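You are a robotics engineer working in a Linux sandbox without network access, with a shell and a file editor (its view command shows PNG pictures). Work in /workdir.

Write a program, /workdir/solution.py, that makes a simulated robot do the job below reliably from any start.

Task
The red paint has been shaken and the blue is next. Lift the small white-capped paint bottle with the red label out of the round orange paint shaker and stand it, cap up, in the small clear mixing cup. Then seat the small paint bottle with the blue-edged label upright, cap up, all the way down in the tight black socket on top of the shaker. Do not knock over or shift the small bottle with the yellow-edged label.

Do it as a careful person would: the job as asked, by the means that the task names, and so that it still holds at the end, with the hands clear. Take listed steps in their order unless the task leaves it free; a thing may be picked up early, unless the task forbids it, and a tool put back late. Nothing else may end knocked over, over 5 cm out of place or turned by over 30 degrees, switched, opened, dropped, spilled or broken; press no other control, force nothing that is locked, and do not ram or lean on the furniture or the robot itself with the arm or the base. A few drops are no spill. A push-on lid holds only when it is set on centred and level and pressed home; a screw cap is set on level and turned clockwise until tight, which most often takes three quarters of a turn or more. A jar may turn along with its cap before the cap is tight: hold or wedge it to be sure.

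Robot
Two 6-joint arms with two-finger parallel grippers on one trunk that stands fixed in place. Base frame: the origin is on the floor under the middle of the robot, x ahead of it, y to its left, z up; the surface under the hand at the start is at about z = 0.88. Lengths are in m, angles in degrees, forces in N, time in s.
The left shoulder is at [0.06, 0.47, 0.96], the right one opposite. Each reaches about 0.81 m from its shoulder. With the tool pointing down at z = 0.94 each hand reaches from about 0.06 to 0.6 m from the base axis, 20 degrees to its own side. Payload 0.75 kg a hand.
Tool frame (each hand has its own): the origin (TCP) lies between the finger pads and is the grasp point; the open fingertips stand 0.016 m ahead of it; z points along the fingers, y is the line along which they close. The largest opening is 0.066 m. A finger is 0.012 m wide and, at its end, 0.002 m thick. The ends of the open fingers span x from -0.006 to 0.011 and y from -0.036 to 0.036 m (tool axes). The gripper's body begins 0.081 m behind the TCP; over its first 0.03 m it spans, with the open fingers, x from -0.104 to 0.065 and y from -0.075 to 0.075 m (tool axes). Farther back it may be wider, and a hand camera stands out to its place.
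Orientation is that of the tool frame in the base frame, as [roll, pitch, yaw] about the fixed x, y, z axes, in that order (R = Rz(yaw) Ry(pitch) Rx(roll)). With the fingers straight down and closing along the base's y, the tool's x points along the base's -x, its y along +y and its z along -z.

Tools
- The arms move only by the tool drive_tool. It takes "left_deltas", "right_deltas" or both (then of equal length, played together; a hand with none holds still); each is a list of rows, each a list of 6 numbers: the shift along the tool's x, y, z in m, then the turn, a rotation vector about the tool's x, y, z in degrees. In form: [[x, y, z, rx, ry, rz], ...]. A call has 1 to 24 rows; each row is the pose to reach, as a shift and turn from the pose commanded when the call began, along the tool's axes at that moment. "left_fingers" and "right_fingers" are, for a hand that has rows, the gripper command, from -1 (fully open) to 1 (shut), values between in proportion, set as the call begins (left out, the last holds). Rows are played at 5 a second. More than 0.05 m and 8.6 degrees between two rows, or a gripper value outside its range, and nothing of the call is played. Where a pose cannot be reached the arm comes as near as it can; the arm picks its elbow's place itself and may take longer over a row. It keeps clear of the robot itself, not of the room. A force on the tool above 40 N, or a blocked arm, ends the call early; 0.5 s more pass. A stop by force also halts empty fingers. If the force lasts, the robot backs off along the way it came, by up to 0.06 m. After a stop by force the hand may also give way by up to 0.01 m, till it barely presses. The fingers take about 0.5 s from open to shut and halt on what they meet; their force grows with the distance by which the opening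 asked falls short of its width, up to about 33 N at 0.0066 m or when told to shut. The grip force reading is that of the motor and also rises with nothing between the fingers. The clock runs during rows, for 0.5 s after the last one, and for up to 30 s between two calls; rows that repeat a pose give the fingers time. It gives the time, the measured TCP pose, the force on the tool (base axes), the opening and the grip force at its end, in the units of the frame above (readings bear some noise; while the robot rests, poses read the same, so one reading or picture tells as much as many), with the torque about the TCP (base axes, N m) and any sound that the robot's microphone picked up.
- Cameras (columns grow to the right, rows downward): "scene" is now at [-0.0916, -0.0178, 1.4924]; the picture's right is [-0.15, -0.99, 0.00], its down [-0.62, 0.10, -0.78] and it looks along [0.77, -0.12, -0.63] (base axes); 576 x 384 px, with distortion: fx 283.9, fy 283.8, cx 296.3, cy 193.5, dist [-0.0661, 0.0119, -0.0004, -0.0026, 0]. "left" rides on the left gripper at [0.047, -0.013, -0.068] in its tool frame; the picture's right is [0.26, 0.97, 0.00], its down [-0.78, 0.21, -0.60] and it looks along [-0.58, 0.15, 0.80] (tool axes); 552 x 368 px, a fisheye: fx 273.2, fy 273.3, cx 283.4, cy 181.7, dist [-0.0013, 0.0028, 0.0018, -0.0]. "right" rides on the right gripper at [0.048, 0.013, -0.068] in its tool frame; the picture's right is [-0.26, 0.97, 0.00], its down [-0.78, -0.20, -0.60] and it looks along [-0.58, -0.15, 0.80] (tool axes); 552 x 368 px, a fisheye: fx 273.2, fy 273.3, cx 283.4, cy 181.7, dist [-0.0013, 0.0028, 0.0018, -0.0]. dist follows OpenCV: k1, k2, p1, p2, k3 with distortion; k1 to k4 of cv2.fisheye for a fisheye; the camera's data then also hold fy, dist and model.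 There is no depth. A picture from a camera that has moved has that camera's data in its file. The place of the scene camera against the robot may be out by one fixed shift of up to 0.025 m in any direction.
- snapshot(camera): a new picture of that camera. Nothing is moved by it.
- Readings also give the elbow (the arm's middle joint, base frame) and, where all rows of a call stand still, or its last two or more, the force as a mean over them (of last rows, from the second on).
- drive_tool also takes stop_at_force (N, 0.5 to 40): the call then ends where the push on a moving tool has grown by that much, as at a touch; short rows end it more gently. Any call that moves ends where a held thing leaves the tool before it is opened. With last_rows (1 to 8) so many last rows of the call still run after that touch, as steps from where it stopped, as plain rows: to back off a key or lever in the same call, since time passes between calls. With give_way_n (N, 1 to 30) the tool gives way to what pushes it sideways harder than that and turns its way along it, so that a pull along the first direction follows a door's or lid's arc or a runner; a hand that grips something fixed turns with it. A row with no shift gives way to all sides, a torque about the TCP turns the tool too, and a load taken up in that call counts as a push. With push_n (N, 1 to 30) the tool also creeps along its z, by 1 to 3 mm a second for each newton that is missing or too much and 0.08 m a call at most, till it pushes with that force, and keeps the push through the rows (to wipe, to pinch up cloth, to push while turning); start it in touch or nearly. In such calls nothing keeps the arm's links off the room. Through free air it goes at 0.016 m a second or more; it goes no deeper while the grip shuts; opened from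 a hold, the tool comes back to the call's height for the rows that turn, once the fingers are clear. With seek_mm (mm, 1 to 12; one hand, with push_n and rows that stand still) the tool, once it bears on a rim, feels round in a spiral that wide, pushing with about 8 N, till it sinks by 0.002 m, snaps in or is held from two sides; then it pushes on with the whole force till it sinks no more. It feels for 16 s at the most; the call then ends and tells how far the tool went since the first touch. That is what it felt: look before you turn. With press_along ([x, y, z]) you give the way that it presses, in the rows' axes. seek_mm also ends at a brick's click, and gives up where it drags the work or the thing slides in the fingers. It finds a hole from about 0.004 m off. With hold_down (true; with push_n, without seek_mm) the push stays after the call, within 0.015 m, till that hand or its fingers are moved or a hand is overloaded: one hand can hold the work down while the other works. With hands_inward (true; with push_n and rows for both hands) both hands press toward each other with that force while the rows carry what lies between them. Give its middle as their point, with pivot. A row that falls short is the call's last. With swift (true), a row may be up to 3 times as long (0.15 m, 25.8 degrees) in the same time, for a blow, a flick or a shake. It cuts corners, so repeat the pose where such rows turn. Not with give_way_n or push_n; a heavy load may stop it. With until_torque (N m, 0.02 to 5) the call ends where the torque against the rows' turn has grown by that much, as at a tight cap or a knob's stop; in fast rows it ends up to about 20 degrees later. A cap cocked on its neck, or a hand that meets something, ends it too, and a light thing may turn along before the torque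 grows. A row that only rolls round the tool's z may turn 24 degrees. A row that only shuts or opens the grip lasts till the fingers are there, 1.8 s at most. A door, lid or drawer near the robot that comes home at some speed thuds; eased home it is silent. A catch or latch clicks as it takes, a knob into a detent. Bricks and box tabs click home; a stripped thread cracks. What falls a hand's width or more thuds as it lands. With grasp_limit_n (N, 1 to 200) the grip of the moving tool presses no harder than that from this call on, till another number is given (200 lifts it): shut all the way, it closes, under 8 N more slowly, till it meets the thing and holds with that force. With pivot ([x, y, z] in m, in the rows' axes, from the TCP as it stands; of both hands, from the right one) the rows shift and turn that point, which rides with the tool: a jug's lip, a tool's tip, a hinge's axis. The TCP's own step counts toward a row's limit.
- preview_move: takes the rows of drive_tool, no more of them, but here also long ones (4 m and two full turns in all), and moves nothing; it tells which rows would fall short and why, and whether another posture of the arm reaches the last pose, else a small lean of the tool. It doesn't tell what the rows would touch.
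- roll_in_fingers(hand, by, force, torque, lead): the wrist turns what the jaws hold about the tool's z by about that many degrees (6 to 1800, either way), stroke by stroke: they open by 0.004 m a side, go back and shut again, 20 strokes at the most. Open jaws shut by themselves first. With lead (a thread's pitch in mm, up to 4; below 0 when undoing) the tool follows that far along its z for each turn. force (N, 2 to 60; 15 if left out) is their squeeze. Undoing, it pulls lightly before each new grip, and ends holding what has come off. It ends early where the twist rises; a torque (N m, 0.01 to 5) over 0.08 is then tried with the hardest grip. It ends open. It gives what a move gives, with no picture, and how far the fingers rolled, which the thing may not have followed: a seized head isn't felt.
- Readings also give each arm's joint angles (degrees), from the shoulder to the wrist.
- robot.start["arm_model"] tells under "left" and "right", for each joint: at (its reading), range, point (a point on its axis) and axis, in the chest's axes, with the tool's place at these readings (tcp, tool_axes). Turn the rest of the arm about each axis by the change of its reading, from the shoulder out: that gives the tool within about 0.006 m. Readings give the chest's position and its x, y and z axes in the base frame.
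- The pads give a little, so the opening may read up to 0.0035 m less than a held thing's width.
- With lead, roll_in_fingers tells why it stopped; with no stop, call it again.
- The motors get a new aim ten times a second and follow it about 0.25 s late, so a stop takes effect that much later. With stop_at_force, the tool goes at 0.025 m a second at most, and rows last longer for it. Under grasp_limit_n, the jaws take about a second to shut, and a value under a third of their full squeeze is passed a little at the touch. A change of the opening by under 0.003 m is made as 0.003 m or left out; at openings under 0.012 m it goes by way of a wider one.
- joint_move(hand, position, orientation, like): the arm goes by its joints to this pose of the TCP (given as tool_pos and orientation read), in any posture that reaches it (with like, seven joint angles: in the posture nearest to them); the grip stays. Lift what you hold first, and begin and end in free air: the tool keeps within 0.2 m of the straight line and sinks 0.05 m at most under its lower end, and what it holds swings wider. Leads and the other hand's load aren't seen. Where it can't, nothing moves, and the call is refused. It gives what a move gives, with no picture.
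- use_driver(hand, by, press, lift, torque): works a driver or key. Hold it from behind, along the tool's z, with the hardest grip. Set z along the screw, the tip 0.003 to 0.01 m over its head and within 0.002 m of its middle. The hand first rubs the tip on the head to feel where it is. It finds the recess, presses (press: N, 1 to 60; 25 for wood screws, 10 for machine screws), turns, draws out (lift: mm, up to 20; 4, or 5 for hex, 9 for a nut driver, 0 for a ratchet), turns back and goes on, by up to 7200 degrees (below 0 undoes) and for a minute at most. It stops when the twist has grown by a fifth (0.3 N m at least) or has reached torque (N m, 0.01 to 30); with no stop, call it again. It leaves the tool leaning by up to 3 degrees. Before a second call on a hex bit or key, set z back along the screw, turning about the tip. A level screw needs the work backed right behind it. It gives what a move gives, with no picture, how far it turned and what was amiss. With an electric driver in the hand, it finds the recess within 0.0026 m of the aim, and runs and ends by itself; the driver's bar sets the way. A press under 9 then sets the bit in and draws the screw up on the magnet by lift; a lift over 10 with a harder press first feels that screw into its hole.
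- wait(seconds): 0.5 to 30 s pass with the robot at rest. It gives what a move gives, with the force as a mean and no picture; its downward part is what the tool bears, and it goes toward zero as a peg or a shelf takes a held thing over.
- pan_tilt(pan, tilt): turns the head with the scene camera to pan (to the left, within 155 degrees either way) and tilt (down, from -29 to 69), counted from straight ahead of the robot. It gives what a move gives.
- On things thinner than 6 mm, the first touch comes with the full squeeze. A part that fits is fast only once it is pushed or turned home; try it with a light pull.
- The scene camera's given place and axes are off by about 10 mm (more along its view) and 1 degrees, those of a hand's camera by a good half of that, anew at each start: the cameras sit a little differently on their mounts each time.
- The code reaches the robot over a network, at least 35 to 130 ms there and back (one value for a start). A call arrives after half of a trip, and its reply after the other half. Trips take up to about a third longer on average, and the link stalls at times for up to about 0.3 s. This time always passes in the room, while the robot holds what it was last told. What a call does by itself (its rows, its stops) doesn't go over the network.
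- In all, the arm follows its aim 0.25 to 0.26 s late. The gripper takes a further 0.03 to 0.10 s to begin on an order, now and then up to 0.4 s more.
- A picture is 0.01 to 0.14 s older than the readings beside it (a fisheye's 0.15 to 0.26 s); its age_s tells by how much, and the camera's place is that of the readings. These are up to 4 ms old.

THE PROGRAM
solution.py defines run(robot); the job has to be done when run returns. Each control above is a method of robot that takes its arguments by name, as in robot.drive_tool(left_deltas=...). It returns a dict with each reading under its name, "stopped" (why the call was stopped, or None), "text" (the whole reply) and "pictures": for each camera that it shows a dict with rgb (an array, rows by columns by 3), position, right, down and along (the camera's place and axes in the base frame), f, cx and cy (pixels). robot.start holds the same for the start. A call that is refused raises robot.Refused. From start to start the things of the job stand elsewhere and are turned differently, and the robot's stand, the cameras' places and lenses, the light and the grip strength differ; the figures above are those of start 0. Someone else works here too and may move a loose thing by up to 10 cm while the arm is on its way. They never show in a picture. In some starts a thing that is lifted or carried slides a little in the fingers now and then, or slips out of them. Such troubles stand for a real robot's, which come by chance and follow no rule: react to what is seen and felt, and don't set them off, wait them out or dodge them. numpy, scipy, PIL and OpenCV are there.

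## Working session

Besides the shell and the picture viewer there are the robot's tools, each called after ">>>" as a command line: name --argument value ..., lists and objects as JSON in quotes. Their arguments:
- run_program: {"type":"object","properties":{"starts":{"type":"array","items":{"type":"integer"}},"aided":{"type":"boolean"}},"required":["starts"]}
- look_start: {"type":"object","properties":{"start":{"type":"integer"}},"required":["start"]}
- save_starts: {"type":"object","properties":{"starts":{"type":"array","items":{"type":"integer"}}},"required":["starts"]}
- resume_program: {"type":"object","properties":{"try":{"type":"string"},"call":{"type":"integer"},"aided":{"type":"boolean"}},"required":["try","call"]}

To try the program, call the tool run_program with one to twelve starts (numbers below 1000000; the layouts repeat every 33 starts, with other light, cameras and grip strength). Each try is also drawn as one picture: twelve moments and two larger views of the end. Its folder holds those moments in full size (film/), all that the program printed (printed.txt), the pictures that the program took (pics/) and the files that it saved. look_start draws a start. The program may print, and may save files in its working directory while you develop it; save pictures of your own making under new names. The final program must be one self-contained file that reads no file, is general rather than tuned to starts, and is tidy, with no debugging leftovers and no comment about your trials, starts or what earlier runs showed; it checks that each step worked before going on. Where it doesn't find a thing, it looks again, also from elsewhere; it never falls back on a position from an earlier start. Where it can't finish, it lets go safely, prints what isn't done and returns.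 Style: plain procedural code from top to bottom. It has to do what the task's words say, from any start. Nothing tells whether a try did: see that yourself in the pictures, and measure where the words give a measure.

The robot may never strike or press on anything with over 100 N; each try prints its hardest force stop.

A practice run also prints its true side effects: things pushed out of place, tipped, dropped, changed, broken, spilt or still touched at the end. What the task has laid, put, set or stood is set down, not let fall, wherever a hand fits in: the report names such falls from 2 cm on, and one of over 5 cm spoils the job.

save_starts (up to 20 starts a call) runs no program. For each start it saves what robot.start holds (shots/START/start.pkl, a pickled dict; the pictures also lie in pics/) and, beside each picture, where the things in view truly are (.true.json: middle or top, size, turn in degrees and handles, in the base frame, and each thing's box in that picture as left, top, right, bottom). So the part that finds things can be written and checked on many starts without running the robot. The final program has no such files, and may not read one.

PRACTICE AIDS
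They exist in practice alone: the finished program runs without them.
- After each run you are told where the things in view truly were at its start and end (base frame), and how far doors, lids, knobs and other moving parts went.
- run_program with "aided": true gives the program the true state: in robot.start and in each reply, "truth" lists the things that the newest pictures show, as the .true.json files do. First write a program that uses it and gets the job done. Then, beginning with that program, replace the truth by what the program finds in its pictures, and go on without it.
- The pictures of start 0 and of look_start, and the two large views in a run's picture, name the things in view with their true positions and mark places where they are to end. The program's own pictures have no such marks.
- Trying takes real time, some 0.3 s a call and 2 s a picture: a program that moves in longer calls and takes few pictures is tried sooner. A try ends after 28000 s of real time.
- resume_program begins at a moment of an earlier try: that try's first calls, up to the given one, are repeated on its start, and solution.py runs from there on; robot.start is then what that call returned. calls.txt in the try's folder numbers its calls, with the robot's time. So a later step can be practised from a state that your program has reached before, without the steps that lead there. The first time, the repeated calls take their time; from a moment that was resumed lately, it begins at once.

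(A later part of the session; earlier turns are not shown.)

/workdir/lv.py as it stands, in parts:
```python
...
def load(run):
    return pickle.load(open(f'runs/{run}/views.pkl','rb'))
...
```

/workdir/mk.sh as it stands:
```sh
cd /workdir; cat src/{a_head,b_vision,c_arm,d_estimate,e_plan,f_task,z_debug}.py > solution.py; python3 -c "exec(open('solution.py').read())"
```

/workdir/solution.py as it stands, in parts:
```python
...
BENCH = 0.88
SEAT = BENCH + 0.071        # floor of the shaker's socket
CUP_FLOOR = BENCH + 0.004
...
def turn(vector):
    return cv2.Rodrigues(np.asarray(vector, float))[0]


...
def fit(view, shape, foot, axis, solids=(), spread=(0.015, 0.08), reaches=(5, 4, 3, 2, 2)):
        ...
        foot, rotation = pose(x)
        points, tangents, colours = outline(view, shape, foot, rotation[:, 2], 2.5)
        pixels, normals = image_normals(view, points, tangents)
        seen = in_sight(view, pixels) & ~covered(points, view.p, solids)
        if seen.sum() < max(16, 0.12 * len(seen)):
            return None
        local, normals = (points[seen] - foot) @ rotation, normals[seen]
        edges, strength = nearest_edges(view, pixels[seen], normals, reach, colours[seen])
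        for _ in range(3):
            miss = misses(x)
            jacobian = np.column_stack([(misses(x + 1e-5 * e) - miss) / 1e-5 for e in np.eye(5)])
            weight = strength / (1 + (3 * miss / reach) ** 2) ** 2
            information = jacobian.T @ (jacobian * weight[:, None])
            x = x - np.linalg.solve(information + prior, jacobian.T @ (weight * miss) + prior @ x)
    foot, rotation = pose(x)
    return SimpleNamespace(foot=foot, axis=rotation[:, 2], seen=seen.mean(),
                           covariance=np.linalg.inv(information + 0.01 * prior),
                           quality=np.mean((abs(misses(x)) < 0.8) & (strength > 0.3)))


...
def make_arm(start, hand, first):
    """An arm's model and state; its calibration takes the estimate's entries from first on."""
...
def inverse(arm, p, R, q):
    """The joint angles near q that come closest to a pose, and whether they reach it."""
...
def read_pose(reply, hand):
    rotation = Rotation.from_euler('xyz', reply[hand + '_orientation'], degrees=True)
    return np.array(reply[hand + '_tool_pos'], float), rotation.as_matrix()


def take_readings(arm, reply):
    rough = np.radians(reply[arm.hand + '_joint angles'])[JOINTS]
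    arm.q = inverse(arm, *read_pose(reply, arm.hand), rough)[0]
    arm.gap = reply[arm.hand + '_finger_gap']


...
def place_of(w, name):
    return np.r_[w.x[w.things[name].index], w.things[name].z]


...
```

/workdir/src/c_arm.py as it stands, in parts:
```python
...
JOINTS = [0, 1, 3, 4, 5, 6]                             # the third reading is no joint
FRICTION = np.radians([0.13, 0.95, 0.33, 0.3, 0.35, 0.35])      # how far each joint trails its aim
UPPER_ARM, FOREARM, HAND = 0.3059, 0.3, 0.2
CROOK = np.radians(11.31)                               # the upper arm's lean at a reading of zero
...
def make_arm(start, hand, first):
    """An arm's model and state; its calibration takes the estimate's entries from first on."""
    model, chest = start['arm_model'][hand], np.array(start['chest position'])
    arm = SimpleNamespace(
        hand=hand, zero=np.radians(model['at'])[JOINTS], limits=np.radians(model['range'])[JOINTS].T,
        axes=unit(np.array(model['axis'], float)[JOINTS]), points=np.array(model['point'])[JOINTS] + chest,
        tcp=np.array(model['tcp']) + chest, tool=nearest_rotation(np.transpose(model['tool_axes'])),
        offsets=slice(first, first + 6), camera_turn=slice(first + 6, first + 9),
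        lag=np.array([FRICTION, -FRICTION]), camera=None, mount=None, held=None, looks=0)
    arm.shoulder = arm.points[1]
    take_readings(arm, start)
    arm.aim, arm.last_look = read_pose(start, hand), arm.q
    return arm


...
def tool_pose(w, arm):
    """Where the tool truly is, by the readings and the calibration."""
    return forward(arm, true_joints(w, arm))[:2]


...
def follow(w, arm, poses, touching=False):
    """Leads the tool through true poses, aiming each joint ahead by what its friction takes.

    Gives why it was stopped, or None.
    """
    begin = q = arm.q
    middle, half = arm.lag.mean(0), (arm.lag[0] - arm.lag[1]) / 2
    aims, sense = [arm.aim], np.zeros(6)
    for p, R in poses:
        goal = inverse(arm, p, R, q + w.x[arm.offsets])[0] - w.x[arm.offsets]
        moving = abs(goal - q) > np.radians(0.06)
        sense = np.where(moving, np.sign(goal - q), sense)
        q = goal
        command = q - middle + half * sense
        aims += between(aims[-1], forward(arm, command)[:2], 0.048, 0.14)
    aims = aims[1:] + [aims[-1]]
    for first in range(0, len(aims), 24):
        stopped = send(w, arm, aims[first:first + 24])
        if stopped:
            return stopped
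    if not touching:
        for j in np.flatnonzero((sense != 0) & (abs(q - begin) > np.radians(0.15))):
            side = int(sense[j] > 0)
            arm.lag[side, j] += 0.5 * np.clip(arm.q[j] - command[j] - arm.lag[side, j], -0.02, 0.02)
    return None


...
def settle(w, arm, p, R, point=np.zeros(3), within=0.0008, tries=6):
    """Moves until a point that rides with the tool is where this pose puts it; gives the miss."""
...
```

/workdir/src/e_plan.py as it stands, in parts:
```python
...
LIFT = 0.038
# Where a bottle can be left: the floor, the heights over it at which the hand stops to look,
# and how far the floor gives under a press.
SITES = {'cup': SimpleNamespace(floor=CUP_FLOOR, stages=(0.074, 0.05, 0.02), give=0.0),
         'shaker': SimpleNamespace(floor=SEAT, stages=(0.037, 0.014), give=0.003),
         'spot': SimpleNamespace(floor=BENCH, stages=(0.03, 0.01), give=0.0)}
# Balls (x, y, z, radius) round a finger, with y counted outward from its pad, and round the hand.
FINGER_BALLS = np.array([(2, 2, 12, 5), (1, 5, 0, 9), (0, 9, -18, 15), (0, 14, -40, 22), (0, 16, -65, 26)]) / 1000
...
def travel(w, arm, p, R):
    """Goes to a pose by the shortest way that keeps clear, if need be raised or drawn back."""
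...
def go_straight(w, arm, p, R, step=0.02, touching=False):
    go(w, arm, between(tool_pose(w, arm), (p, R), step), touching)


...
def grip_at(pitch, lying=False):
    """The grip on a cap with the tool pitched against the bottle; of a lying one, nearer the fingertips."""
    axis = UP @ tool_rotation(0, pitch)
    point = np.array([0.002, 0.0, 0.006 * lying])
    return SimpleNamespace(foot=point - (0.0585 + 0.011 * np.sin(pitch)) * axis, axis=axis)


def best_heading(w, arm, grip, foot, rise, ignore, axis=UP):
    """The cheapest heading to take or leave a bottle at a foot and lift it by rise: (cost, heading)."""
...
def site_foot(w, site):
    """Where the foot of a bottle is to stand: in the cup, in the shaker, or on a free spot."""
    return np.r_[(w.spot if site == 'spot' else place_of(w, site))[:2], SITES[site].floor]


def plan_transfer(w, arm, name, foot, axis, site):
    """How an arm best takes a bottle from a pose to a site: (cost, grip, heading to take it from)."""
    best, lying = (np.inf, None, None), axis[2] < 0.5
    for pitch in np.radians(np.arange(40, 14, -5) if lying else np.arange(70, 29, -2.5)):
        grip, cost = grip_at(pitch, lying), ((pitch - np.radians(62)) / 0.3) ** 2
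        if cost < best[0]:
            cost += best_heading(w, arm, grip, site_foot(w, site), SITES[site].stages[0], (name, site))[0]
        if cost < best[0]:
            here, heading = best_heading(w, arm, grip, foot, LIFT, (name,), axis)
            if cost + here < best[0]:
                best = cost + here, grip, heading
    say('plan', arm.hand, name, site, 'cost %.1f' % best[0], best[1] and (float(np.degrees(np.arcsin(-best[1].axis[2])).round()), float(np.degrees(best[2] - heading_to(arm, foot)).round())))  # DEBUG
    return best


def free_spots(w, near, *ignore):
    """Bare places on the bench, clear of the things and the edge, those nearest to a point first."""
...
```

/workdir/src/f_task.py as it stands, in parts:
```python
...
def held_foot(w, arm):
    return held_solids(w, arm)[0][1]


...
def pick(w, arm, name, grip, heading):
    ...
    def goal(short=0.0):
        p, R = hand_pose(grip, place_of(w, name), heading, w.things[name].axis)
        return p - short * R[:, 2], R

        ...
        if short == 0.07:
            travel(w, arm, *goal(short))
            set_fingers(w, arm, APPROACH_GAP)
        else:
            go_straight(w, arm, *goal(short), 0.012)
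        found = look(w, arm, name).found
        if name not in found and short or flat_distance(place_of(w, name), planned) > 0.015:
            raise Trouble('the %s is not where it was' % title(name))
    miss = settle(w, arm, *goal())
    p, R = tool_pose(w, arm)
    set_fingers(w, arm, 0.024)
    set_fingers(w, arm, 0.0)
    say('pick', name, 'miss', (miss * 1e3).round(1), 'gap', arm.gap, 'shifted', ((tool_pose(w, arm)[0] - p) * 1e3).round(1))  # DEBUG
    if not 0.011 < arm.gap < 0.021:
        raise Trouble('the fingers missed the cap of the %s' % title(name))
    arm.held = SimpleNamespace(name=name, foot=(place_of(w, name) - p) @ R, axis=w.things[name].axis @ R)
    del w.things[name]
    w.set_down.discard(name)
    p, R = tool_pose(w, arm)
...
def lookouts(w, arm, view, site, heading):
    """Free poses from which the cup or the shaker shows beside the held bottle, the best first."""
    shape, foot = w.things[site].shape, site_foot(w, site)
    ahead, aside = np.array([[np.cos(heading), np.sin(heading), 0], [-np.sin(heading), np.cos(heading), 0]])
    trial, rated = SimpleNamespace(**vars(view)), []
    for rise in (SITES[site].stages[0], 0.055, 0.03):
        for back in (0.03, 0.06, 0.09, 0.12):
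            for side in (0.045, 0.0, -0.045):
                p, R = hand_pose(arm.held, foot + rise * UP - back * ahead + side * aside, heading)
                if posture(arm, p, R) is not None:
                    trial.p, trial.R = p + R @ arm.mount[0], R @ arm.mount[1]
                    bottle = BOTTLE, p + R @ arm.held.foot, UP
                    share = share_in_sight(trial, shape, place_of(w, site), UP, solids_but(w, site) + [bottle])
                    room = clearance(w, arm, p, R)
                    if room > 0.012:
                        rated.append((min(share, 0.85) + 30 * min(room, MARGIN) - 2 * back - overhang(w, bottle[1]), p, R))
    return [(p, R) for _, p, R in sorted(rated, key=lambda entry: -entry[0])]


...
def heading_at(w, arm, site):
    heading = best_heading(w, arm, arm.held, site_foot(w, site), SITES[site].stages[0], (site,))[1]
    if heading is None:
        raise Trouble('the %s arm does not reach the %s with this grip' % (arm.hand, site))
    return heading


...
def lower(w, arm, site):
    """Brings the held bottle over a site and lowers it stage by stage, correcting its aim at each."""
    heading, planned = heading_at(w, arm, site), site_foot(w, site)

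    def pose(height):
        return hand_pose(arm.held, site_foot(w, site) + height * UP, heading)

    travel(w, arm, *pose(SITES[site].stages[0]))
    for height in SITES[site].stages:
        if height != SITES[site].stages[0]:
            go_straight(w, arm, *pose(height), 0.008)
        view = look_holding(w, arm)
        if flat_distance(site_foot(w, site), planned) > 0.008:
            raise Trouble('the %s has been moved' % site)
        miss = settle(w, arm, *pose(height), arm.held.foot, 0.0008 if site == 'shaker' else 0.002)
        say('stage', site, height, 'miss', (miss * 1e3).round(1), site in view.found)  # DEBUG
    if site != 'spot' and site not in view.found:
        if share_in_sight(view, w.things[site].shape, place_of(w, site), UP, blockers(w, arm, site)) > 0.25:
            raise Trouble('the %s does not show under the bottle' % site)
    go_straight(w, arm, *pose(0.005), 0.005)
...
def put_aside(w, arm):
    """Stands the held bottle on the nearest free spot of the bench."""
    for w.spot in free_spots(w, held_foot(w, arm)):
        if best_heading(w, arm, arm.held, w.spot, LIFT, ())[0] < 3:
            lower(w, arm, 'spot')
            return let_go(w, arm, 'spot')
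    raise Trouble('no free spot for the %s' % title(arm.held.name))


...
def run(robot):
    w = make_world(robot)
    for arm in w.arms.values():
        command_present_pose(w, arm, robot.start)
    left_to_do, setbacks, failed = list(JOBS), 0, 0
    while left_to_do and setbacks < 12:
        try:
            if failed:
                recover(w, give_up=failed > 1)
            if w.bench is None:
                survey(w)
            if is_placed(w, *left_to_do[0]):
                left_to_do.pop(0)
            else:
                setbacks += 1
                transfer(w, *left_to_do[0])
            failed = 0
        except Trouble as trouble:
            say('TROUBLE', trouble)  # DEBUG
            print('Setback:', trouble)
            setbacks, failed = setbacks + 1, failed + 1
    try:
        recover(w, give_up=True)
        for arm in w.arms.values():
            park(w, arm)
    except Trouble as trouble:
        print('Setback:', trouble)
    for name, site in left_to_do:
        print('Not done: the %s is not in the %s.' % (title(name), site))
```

View /workdir/v/m.png

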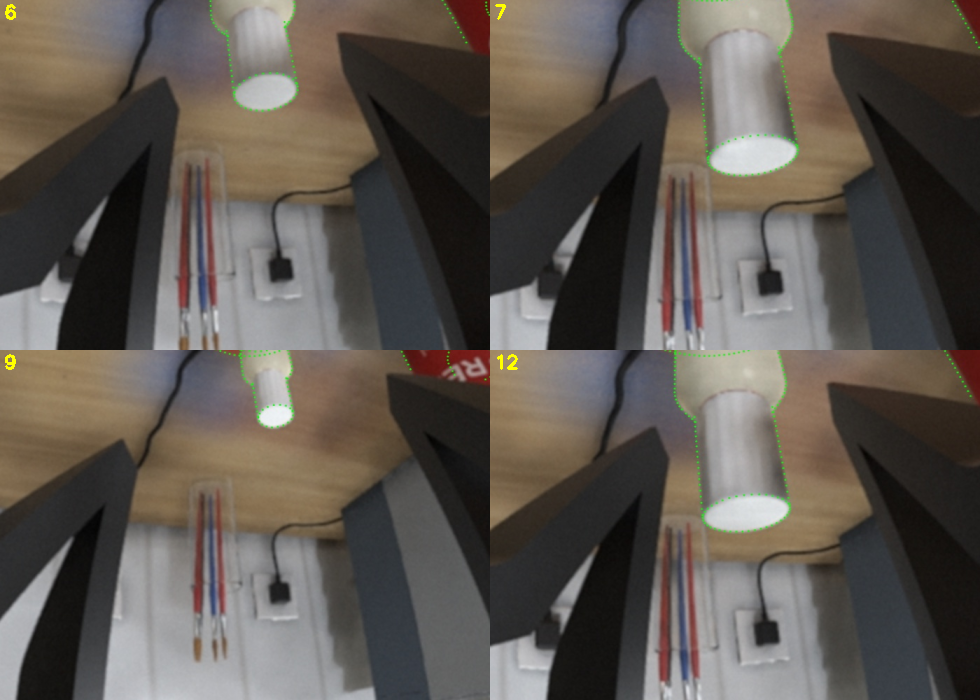

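```bash
cd /workdir && export OMP_NUM_THREADS=1 OPENBLAS_NUM_THREADS=1 && cat > jl.py <<'P'
import sys,pickle,numpy as np
exec(open('solution.py').read())
np.set_printoptions(suppress=True,linewidth=200,precision=2,floatmode='fixed',sign=' ')
def joint_log(run,hand='right'):
    st,calls=pickle.load(open(f'runs/{run}/calls.pkl','rb'))
    arm=make_arm(st,hand,0); aim=read_pose(st,hand); out=[]
    for i,(n,kw,r) in enumerate(calls,1):
        if n=='joint_move' and kw['hand']==hand:
            aim=np.array(kw['position']),Rotation.from_euler('xyz',kw['orientation'],degrees=True).as_matrix()
        elif n=='drive_tool' and hand+'_deltas' in kw:
            d=np.array(kw[hand+'_deltas'][-1]); aim=aim[0]+aim[1]@d[:3],aim[1]@turn(np.radians(d[3:]))
            if r['stopped']: aim=read_pose(r,hand)
        else: continue
        before=arm.q; take_readings(arm,r); c=inverse(arm,*aim,arm.q)[0]
        out.append((i,n,len(kw.get(hand+'_deltas',[])),np.degrees(arm.q-before),np.degrees(arm.q-c),r[hand+'_tool_pos'],np.degrees(arm.q),r[hand+'_contact_force']))
    return out
if __name__=='__main__':
    for i,n,k,dq,lag,p,q,f in joint_log(sys.argv[1],*sys.argv[4:]):
        if int(sys.argv[2])<=i<=int(sys.argv[3]): print('%3d %2d'%(i,k),'dq',dq,'q-c',lag,p)
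P
python3 jl.py 009_start6 20 62
```

```text
 21  5 dq [ -0.02   9.40 -10.26   0.07   0.20   0.47] q-c [-0.11  0.15  1.07 -0.00 -0.08 -0.11] [0.5047, -0.1202, 1.0825]
 22  2 dq [ 0.03  0.06 -0.14 -0.22  0.10  0.10] q-c [-0.02  0.85  0.24 -0.26  0.15  0.03] [0.5051, -0.1205, 1.0827]
 23  2 dq [-0.00 -0.01  0.05  0.05 -0.04 -0.11] q-c [-0.04  0.79  0.44  0.02  0.01 -0.18] [0.505, -0.1204, 1.0825]
 25  4 dq [ 0.01  3.06  1.25  0.01 -3.92  0.01] q-c [-0.08  0.18  0.34 -0.17  0.57  0.33] [0.5168, -0.1116, 1.0497]
 26  2 dq [-0.01 -0.01  0.01  0.11 -0.00 -0.05] q-c [-0.05  0.81  0.52  0.08  0.12 -0.06] [0.5166, -0.1114, 1.0498]
 28  4 dq [ 0.02  4.05 -1.32 -0.09 -3.23  0.05] q-c [-0.07  0.50  0.51 -0.17  0.83  0.14] [0.5319, -0.1002, 1.0224]
 29  2 dq [ 0.00  0.07 -0.14 -0.00  0.07  0.01] q-c [-0.04  0.99  0.26 -0.03  0.29  0.00] [0.5321, -0.1, 1.0225]
 31  2 dq [ 0.02 -0.09  0.14  0.09 -0.17 -0.03] q-c [-0.04  1.78 -0.19 -0.46  0.81  0.33] [0.5318, -0.0996, 1.0227]
 32  2 dq [ 0.01 -0.00  0.38  0.13 -0.64 -0.54] q-c [-0.03  1.91  0.05  0.06  0.25 -0.15] [0.5322, -0.0987, 1.0212]
 33  2 dq [-0.03  0.04  0.01 -0.13  0.14  0.31] q-c [-0.06  2.08  0.84  0.31 -0.52 -0.33] [0.5323, -0.0995, 1.0205]
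 34  2 dq [-0.02 -0.05  0.10 -0.01  0.35  0.11] q-c [-0.08  2.18  0.94 -0.08 -0.33 -0.27] [0.5313, -0.1005, 1.0198]
 35  2 dq [ 0.00  0.04 -0.41  0.13  0.04  0.02] q-c [-0.07  2.35  0.54  0.06  0.14  0.02] [0.5319, -0.0995, 1.0221]
 36  2 dq [ 0.01 -0.06  0.49 -0.22 -0.41  0.09] q-c [-0.06  2.44  0.30  0.22  0.14  0.11] [0.5321, -0.1001, 1.02]
 37  2 dq [-0.01 -0.02  0.18 -0.05 -0.15 -0.09] q-c [ 0.00  0.00  0.00  0.00  0.00  0.00] [0.5322, -0.1004, 1.0192]
 38  0 dq [ 0.05  0.05  0.14 -0.19 -0.07  0.04] q-c [ 0.05  0.05  0.14 -0.19 -0.07  0.04] [0.5321, -0.1005, 1.0178]
 39  2 dq [ 0.02  0.08 -0.18  0.09 -0.01 -0.03] q-c [-0.02  1.40  0.21  0.06  0.06 -0.03] [0.5323, -0.0997, 1.0182]
 40  2 dq [ 0.03 -0.10  0.21 -0.08 -0.21  0.13] q-c [-0.01  1.21  0.60 -0.11 -0.14  0.13] [0.5322, -0.0997, 1.0182]
 41  2 dq [ 0.06  0.02 -0.03 -0.15  0.02  0.12] q-c [ 0.02  1.33  0.35 -0.18  0.09  0.12] [0.5321, -0.0995, 1.0182]
 42  6 dq [-0.01 -5.84  0.19  0.14  6.16 -0.13] q-c [-0.11  2.58  0.95  0.11 -0.42 -0.14] [0.5095, -0.1158, 1.0666]
 43  2 dq [-0.01 -0.04 -0.10  0.01  0.24 -0.00] q-c [-0.05  1.34  0.29 -0.02  0.29 -0.00] [0.5091, -0.1162, 1.0673]
 45 12 dq [ 14.45 -16.70  30.48   0.19 -14.43  -0.01] q-c [-0.08  2.42 -0.07 -0.20  0.31  0.19] [0.36, -0.0755, 1.038]
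 46  2 dq [ 0.05 -0.02  0.15 -0.09 -0.24  0.17] q-c [ 0.04  1.36  0.48 -0.12 -0.23  0.16] [0.36, -0.0753, 1.0375]
 48  9 dq [-14.58   5.74 -21.63   0.22  16.88  -0.76] q-c [ 0.18  0.48  0.25 -0.08  0.38 -0.11] [0.4672, -0.1477, 1.1072]
 49  2 dq [ 0.01  0.00 -0.10 -0.11  0.11  0.05] q-c [ 0.01  1.42  0.14 -0.14  0.31 -0.06] [0.4673, -0.148, 1.1077]
 51  6 dq [  0.01  10.06 -10.47   0.05  -0.45   0.47] q-c [ 0.09  0.75  0.22 -0.15  0.46 -0.09] [0.5058, -0.1184, 1.0841]
 52  2 dq [-0.01  0.06 -0.17  0.01  0.11 -0.01] q-c [-0.01  1.56  0.01 -0.03  0.33 -0.06] [0.506, -0.1184, 1.0845]
 53  2 dq [-0.02 -0.05  0.00  0.01  0.05 -0.02] q-c [-0.02  1.45  0.19 -0.02  0.26 -0.07] [0.5059, -0.1187, 1.0849]
 55  4 dq [ 0.02  2.23  1.68  0.07 -4.61 -0.18] q-c [ 0.07  0.01  0.44 -0.09  0.03 -0.09] [0.5174, -0.1098, 1.0587]
 56  2 dq [ 0.00 -0.03  0.07 -0.06 -0.04 -0.07] q-c [ 0.01  1.34  0.36 -0.09  0.08 -0.12] [0.5174, -0.11, 1.0585]
 58  5 dq [ 0.02  3.96  0.13  0.38 -3.43 -0.10] q-c [ 0.09 -0.01  1.11  0.22 -0.11 -0.27] [0.5292, -0.0996, 1.0226]
 59  2 dq [-0.00  0.06 -0.12 -0.05  0.17 -0.05] q-c [ 0.00  1.34  0.36 -0.08  0.20 -0.11] [0.5292, -0.0998, 1.0225]
 61  2 dq [ 0.01  0.13 -0.17 -0.44  0.04  0.56] q-c [ 0.07 -0.04  1.32  0.13 -0.20  0.06] [0.5304, -0.1005, 1.0222]
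 62  2 dq [-0.03  0.35 -0.59  0.41  0.31 -0.10] q-c [ 0.19  0.22  1.03 -0.23  0.00  0.23] [0.5307, -0.099, 1.0222]
```

```bash
cd /workdir && export OMP_NUM_THREADS=1 OPENBLAS_NUM_THREADS=1 && python3 - <<'P'
from jl import *
for run in ['008_start0','008_start3','009_start1','009_start2','009_start4','009_start6','009_start7','009_start8']:
    L=joint_log(run)
    dq=np.array([l[3] for l in L]); lag=np.array([l[4] for l in L]); k=np.array([l[2] for l in L])
    s=run+' '
    for j in range(6):
        s+=' |'
        for sg in (-1,1):
            m=(dq[:,j]*sg>0.8)&(k>0)&(k<8)
            s+=' %5.2f±%.2f'%(np.median(lag[m,j]),1.5*np.median(abs(lag[m,j]-np.median(lag[m,j])))) if m.sum()>1 else '     -     '
    print(s)
P
```

```text
008_start0  |     -      -0.09±0.09 |  2.22±0.15  0.32±0.19 |  0.71±0.30 -0.09±0.14 |  0.07±0.10     -      |  0.39±0.21 -0.01±0.18 |     -       0.00±0.20
008_start3  |  0.11±0.02 -0.04±0.09 |  2.59±0.18  0.31±0.10 |  0.83±0.38  0.10±0.36 |     -      -0.26±0.14 |  0.35±0.25 -0.11±0.47 |  0.07±0.11 -0.53±0.20
009_start1  |     -      -0.14±0.04 |  2.46±0.37  0.30±0.33 |  1.01±0.30  0.18±0.40 |  0.12±0.18 -0.11±0.51 |  0.34±0.18 -0.24±0.26 | -0.02±0.46 -0.30±0.21
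009_start2  |  0.06±0.07 -0.28±0.05 |  2.53±0.18  0.27±0.06 |  0.95±0.25 -0.04±0.09 | -0.20±0.58  0.15±0.51 |  0.36±0.22  0.05±0.30 | -0.19±0.35 -0.04±0.71
009_start4  |  0.26±0.06 -0.23±0.10 |  2.53±0.53  0.07±0.18 |  0.81±0.56  0.04±0.49 | -0.11±0.33 -0.13±0.02 |  0.27±0.36 -0.00±0.34 |  0.06±0.14 -0.31±0.31
009_start6  |  0.21±0.08     -      |  2.57±0.15  0.16±0.24 |  0.66±0.72 -0.05±0.41 |     -      -0.25±0.11 |  0.40±0.43 -0.17±0.26 |  0.33±0.34 -0.08±0.32
009_start7  |  0.12±0.17 -0.21±0.04 |  2.64±0.14  0.24±0.20 |  0.64±0.44  0.14±0.30 | -0.12±0.21 -0.08±0.15 |  0.34±0.24 -0.11±0.22 |  0.13±0.14     -     
009_start8  |  0.21±0.12 -0.10±0.06 |  2.31±0.15  0.28±0.08 |  0.84±0.17 -0.08±0.27 |     -      -0.36±0.25 |  0.45±0.20 -0.19±0.28 |  0.20±0.28 -0.05±0.17
```

```bash
cd /workdir && cp -r src old/src_009 && python3 - <<'P'
import re
def sub(f,a,b,n=1):
    s=open('src/'+f).read(); assert s.count(a)>=1,(f,a); assert n==0 or s.count(a)==n,(f,a,s.count(a)); open('src/'+f,'w').write(s.replace(a,b))
sub('c_arm.py','''FRICTION = np.radians([0.13, 0.95, 0.33, 0.3, 0.35, 0.35])      # how far each joint trails its aim
''','''SAG = np.radians([0.0, 1.35, 0.42, 0.0, 0.13, 0.0])     # how far each joint rests beyond its aim
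FRICTION = np.radians([0.15, 1.1, 0.37, 0.2, 0.25, 0.2])        # and how far it trails when it turns
''')
sub('c_arm.py','lag=np.array([FRICTION, -FRICTION])','lag=SAG + [FRICTION, -FRICTION]')
sub('c_arm.py','''            side = int(sense[j] > 0)
            arm.lag[side, j] += 0.5 * np.clip(''','''            side, stuck = int(sense[j] > 0), (arm.q[j] - begin[j]) / (q[j] - begin[j]) < 0.3
            arm.lag[side, j] += (1.0 if stuck else 0.5) * np.clip(''')
sub('e_plan.py','''# Where a bottle can be left: the floor, the heights over it at which the hand stops to look,
# and how far the floor gives under a press.
SITES = {'cup': SimpleNamespace(floor=CUP_FLOOR, stages=(0.074, 0.05, 0.02), give=0.0),
         'shaker': SimpleNamespace(floor=SEAT, stages=(0.037, 0.014), give=0.003),
         'spot': SimpleNamespace(floor=BENCH, stages=(0.03, 0.01), give=0.0)}
''','''# Where a bottle can be left: the floor, the rim's height over it, the heights at which the hand
# stops to look, and how far the floor gives under a press.
SITES = {'cup': SimpleNamespace(floor=CUP_FLOOR, rim=0.046, stages=(0.05, 0.02), give=0.0),
         'shaker': SimpleNamespace(floor=SEAT, rim=0.008, stages=(0.014,), give=0.003),
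         'spot': SimpleNamespace(floor=BENCH, rim=0.0, stages=(0.01,), give=0.0)}
''')
sub('e_plan.py','''def plan_transfer(''','''def hover_height(grip, site):
    """How high over a site's floor a bottle arrives: clear of the rim by as much as it could still slide."""
    return SITES[site].rim + np.clip(0.097 + grip.foot @ grip.axis, 0.013, 0.028)


def plan_transfer(''')
sub('e_plan.py','''    """How an arm best takes a bottle from a pose to a site: (cost, grip, heading to take it from)."""
''','''    """How an arm best takes a bottle from a pose to a site: (cost, grip, heading to take it from).

    Some reach is kept in hand, as the bottle may come to sit lower and steeper than planned.
    """
''')
sub('e_plan.py','''            cost += best_heading(w, arm, grip, site_foot(w, site), SITES[site].stages[0], (name, site))[0]
''','''            steeper, rise = grip_at(pitch + 0.04, lying), hover_height(grip, site) + 0.01
            cost += best_heading(w, arm, steeper, site_foot(w, site), rise, (name, site))[0]
''')
sub('f_task.py','for rise in (SITES[site].stages[0], 0.055, 0.03):','for rise in (hover_height(arm.held, site), 0.055, 0.03):')
sub('f_task.py','''site_foot(w, site), SITES[site].stages[0], (site,))[1]''','''site_foot(w, site), hover_height(arm.held, site), (site,))[1]''')
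sub('f_task.py','''    travel(w, arm, *pose(SITES[site].stages[0]))
    for height in SITES[site].stages:
        if height != SITES[site].stages[0]:
            go_straight(w, arm, *pose(height), 0.008)
''','''    travel(w, arm, *pose(hover))
    for height in (hover,) + SITES[site].stages:
        if height < hover:
            go_straight(w, arm, *pose(height), 0.008)
''')
sub('f_task.py','''    heading, planned = heading_at(w, arm, site), site_foot(w, site)

    def pose''','''    heading, planned, hover = heading_at(w, arm, site), site_foot(w, site), hover_height(arm.held, site)

    def pose''')
sub('f_task.py','''    miss = settle(w, arm, *goal())
    p, R = tool_pose(w, arm)
''','''    for _ in range(3):
        miss = settle(w, arm, *goal(), within=0.0012, tries=4)
        if np.linalg.norm(miss) < 0.0025:
            break
        go_straight(w, arm, *goal(0.015), 0.012)
    p, R = tool_pose(w, arm)
''')
sub('f_task.py','''    """Stands the held bottle on the nearest free spot of the bench."""
    for w.spot in free_spots(w, held_foot(w, arm)):''','''    """Stands the held bottle on a free spot of the bench near by, on the robot's side of the shaker."""
    foot = held_foot(w, arm)
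    for w.spot in free_spots(w, [min(foot[0], place_of(w, 'shaker')[0] - 0.1), foot[1]]):''')
sub('f_task.py','while left_to_do and setbacks < 12:','while left_to_do and setbacks < 24:')
P
bash mk.sh; cat > pl.py <<'P'
# offline plan table over all layouts from saved truth
import sys,glob,json,pickle,numpy as np
exec(open('solution.py').read())
import os
for d in sorted(glob.glob('shots/*'),key=lambda s:int(s.split('/')[1])):
    st=pickle.load(open(d+'/start.pkl','rb')); print(d, os.listdir(d), os.listdir(d+'/pics')[:6]); break
P
python3 pl.py; ls shots | tr '\n' ' '; ls *.py
```

```text
shots/0 ['start.pkl', 'pics'] ['000_scene.png', '000_left.json', '000_left.png', '000_scene.json', '000_scene.true.json', '000_right.true.json']
0 1 10 11 13 14 15 16 17 18 19 2 20 21 22 23 24 25 26 27 28 29 3 30 31 32 4 6 7 8 9 ba.py
base.py
cal1.py
cal2.py
cal2b.py
cal3.py
cal4.py
cal5.py
calls.py
dv.py
fit.py
geo.py
jl.py
kin.py
lib.py
lv.py
mont.py
pl.py
solution.py
summ.py
t1.py
t2.py
t3.py
t4.py
z.py
```

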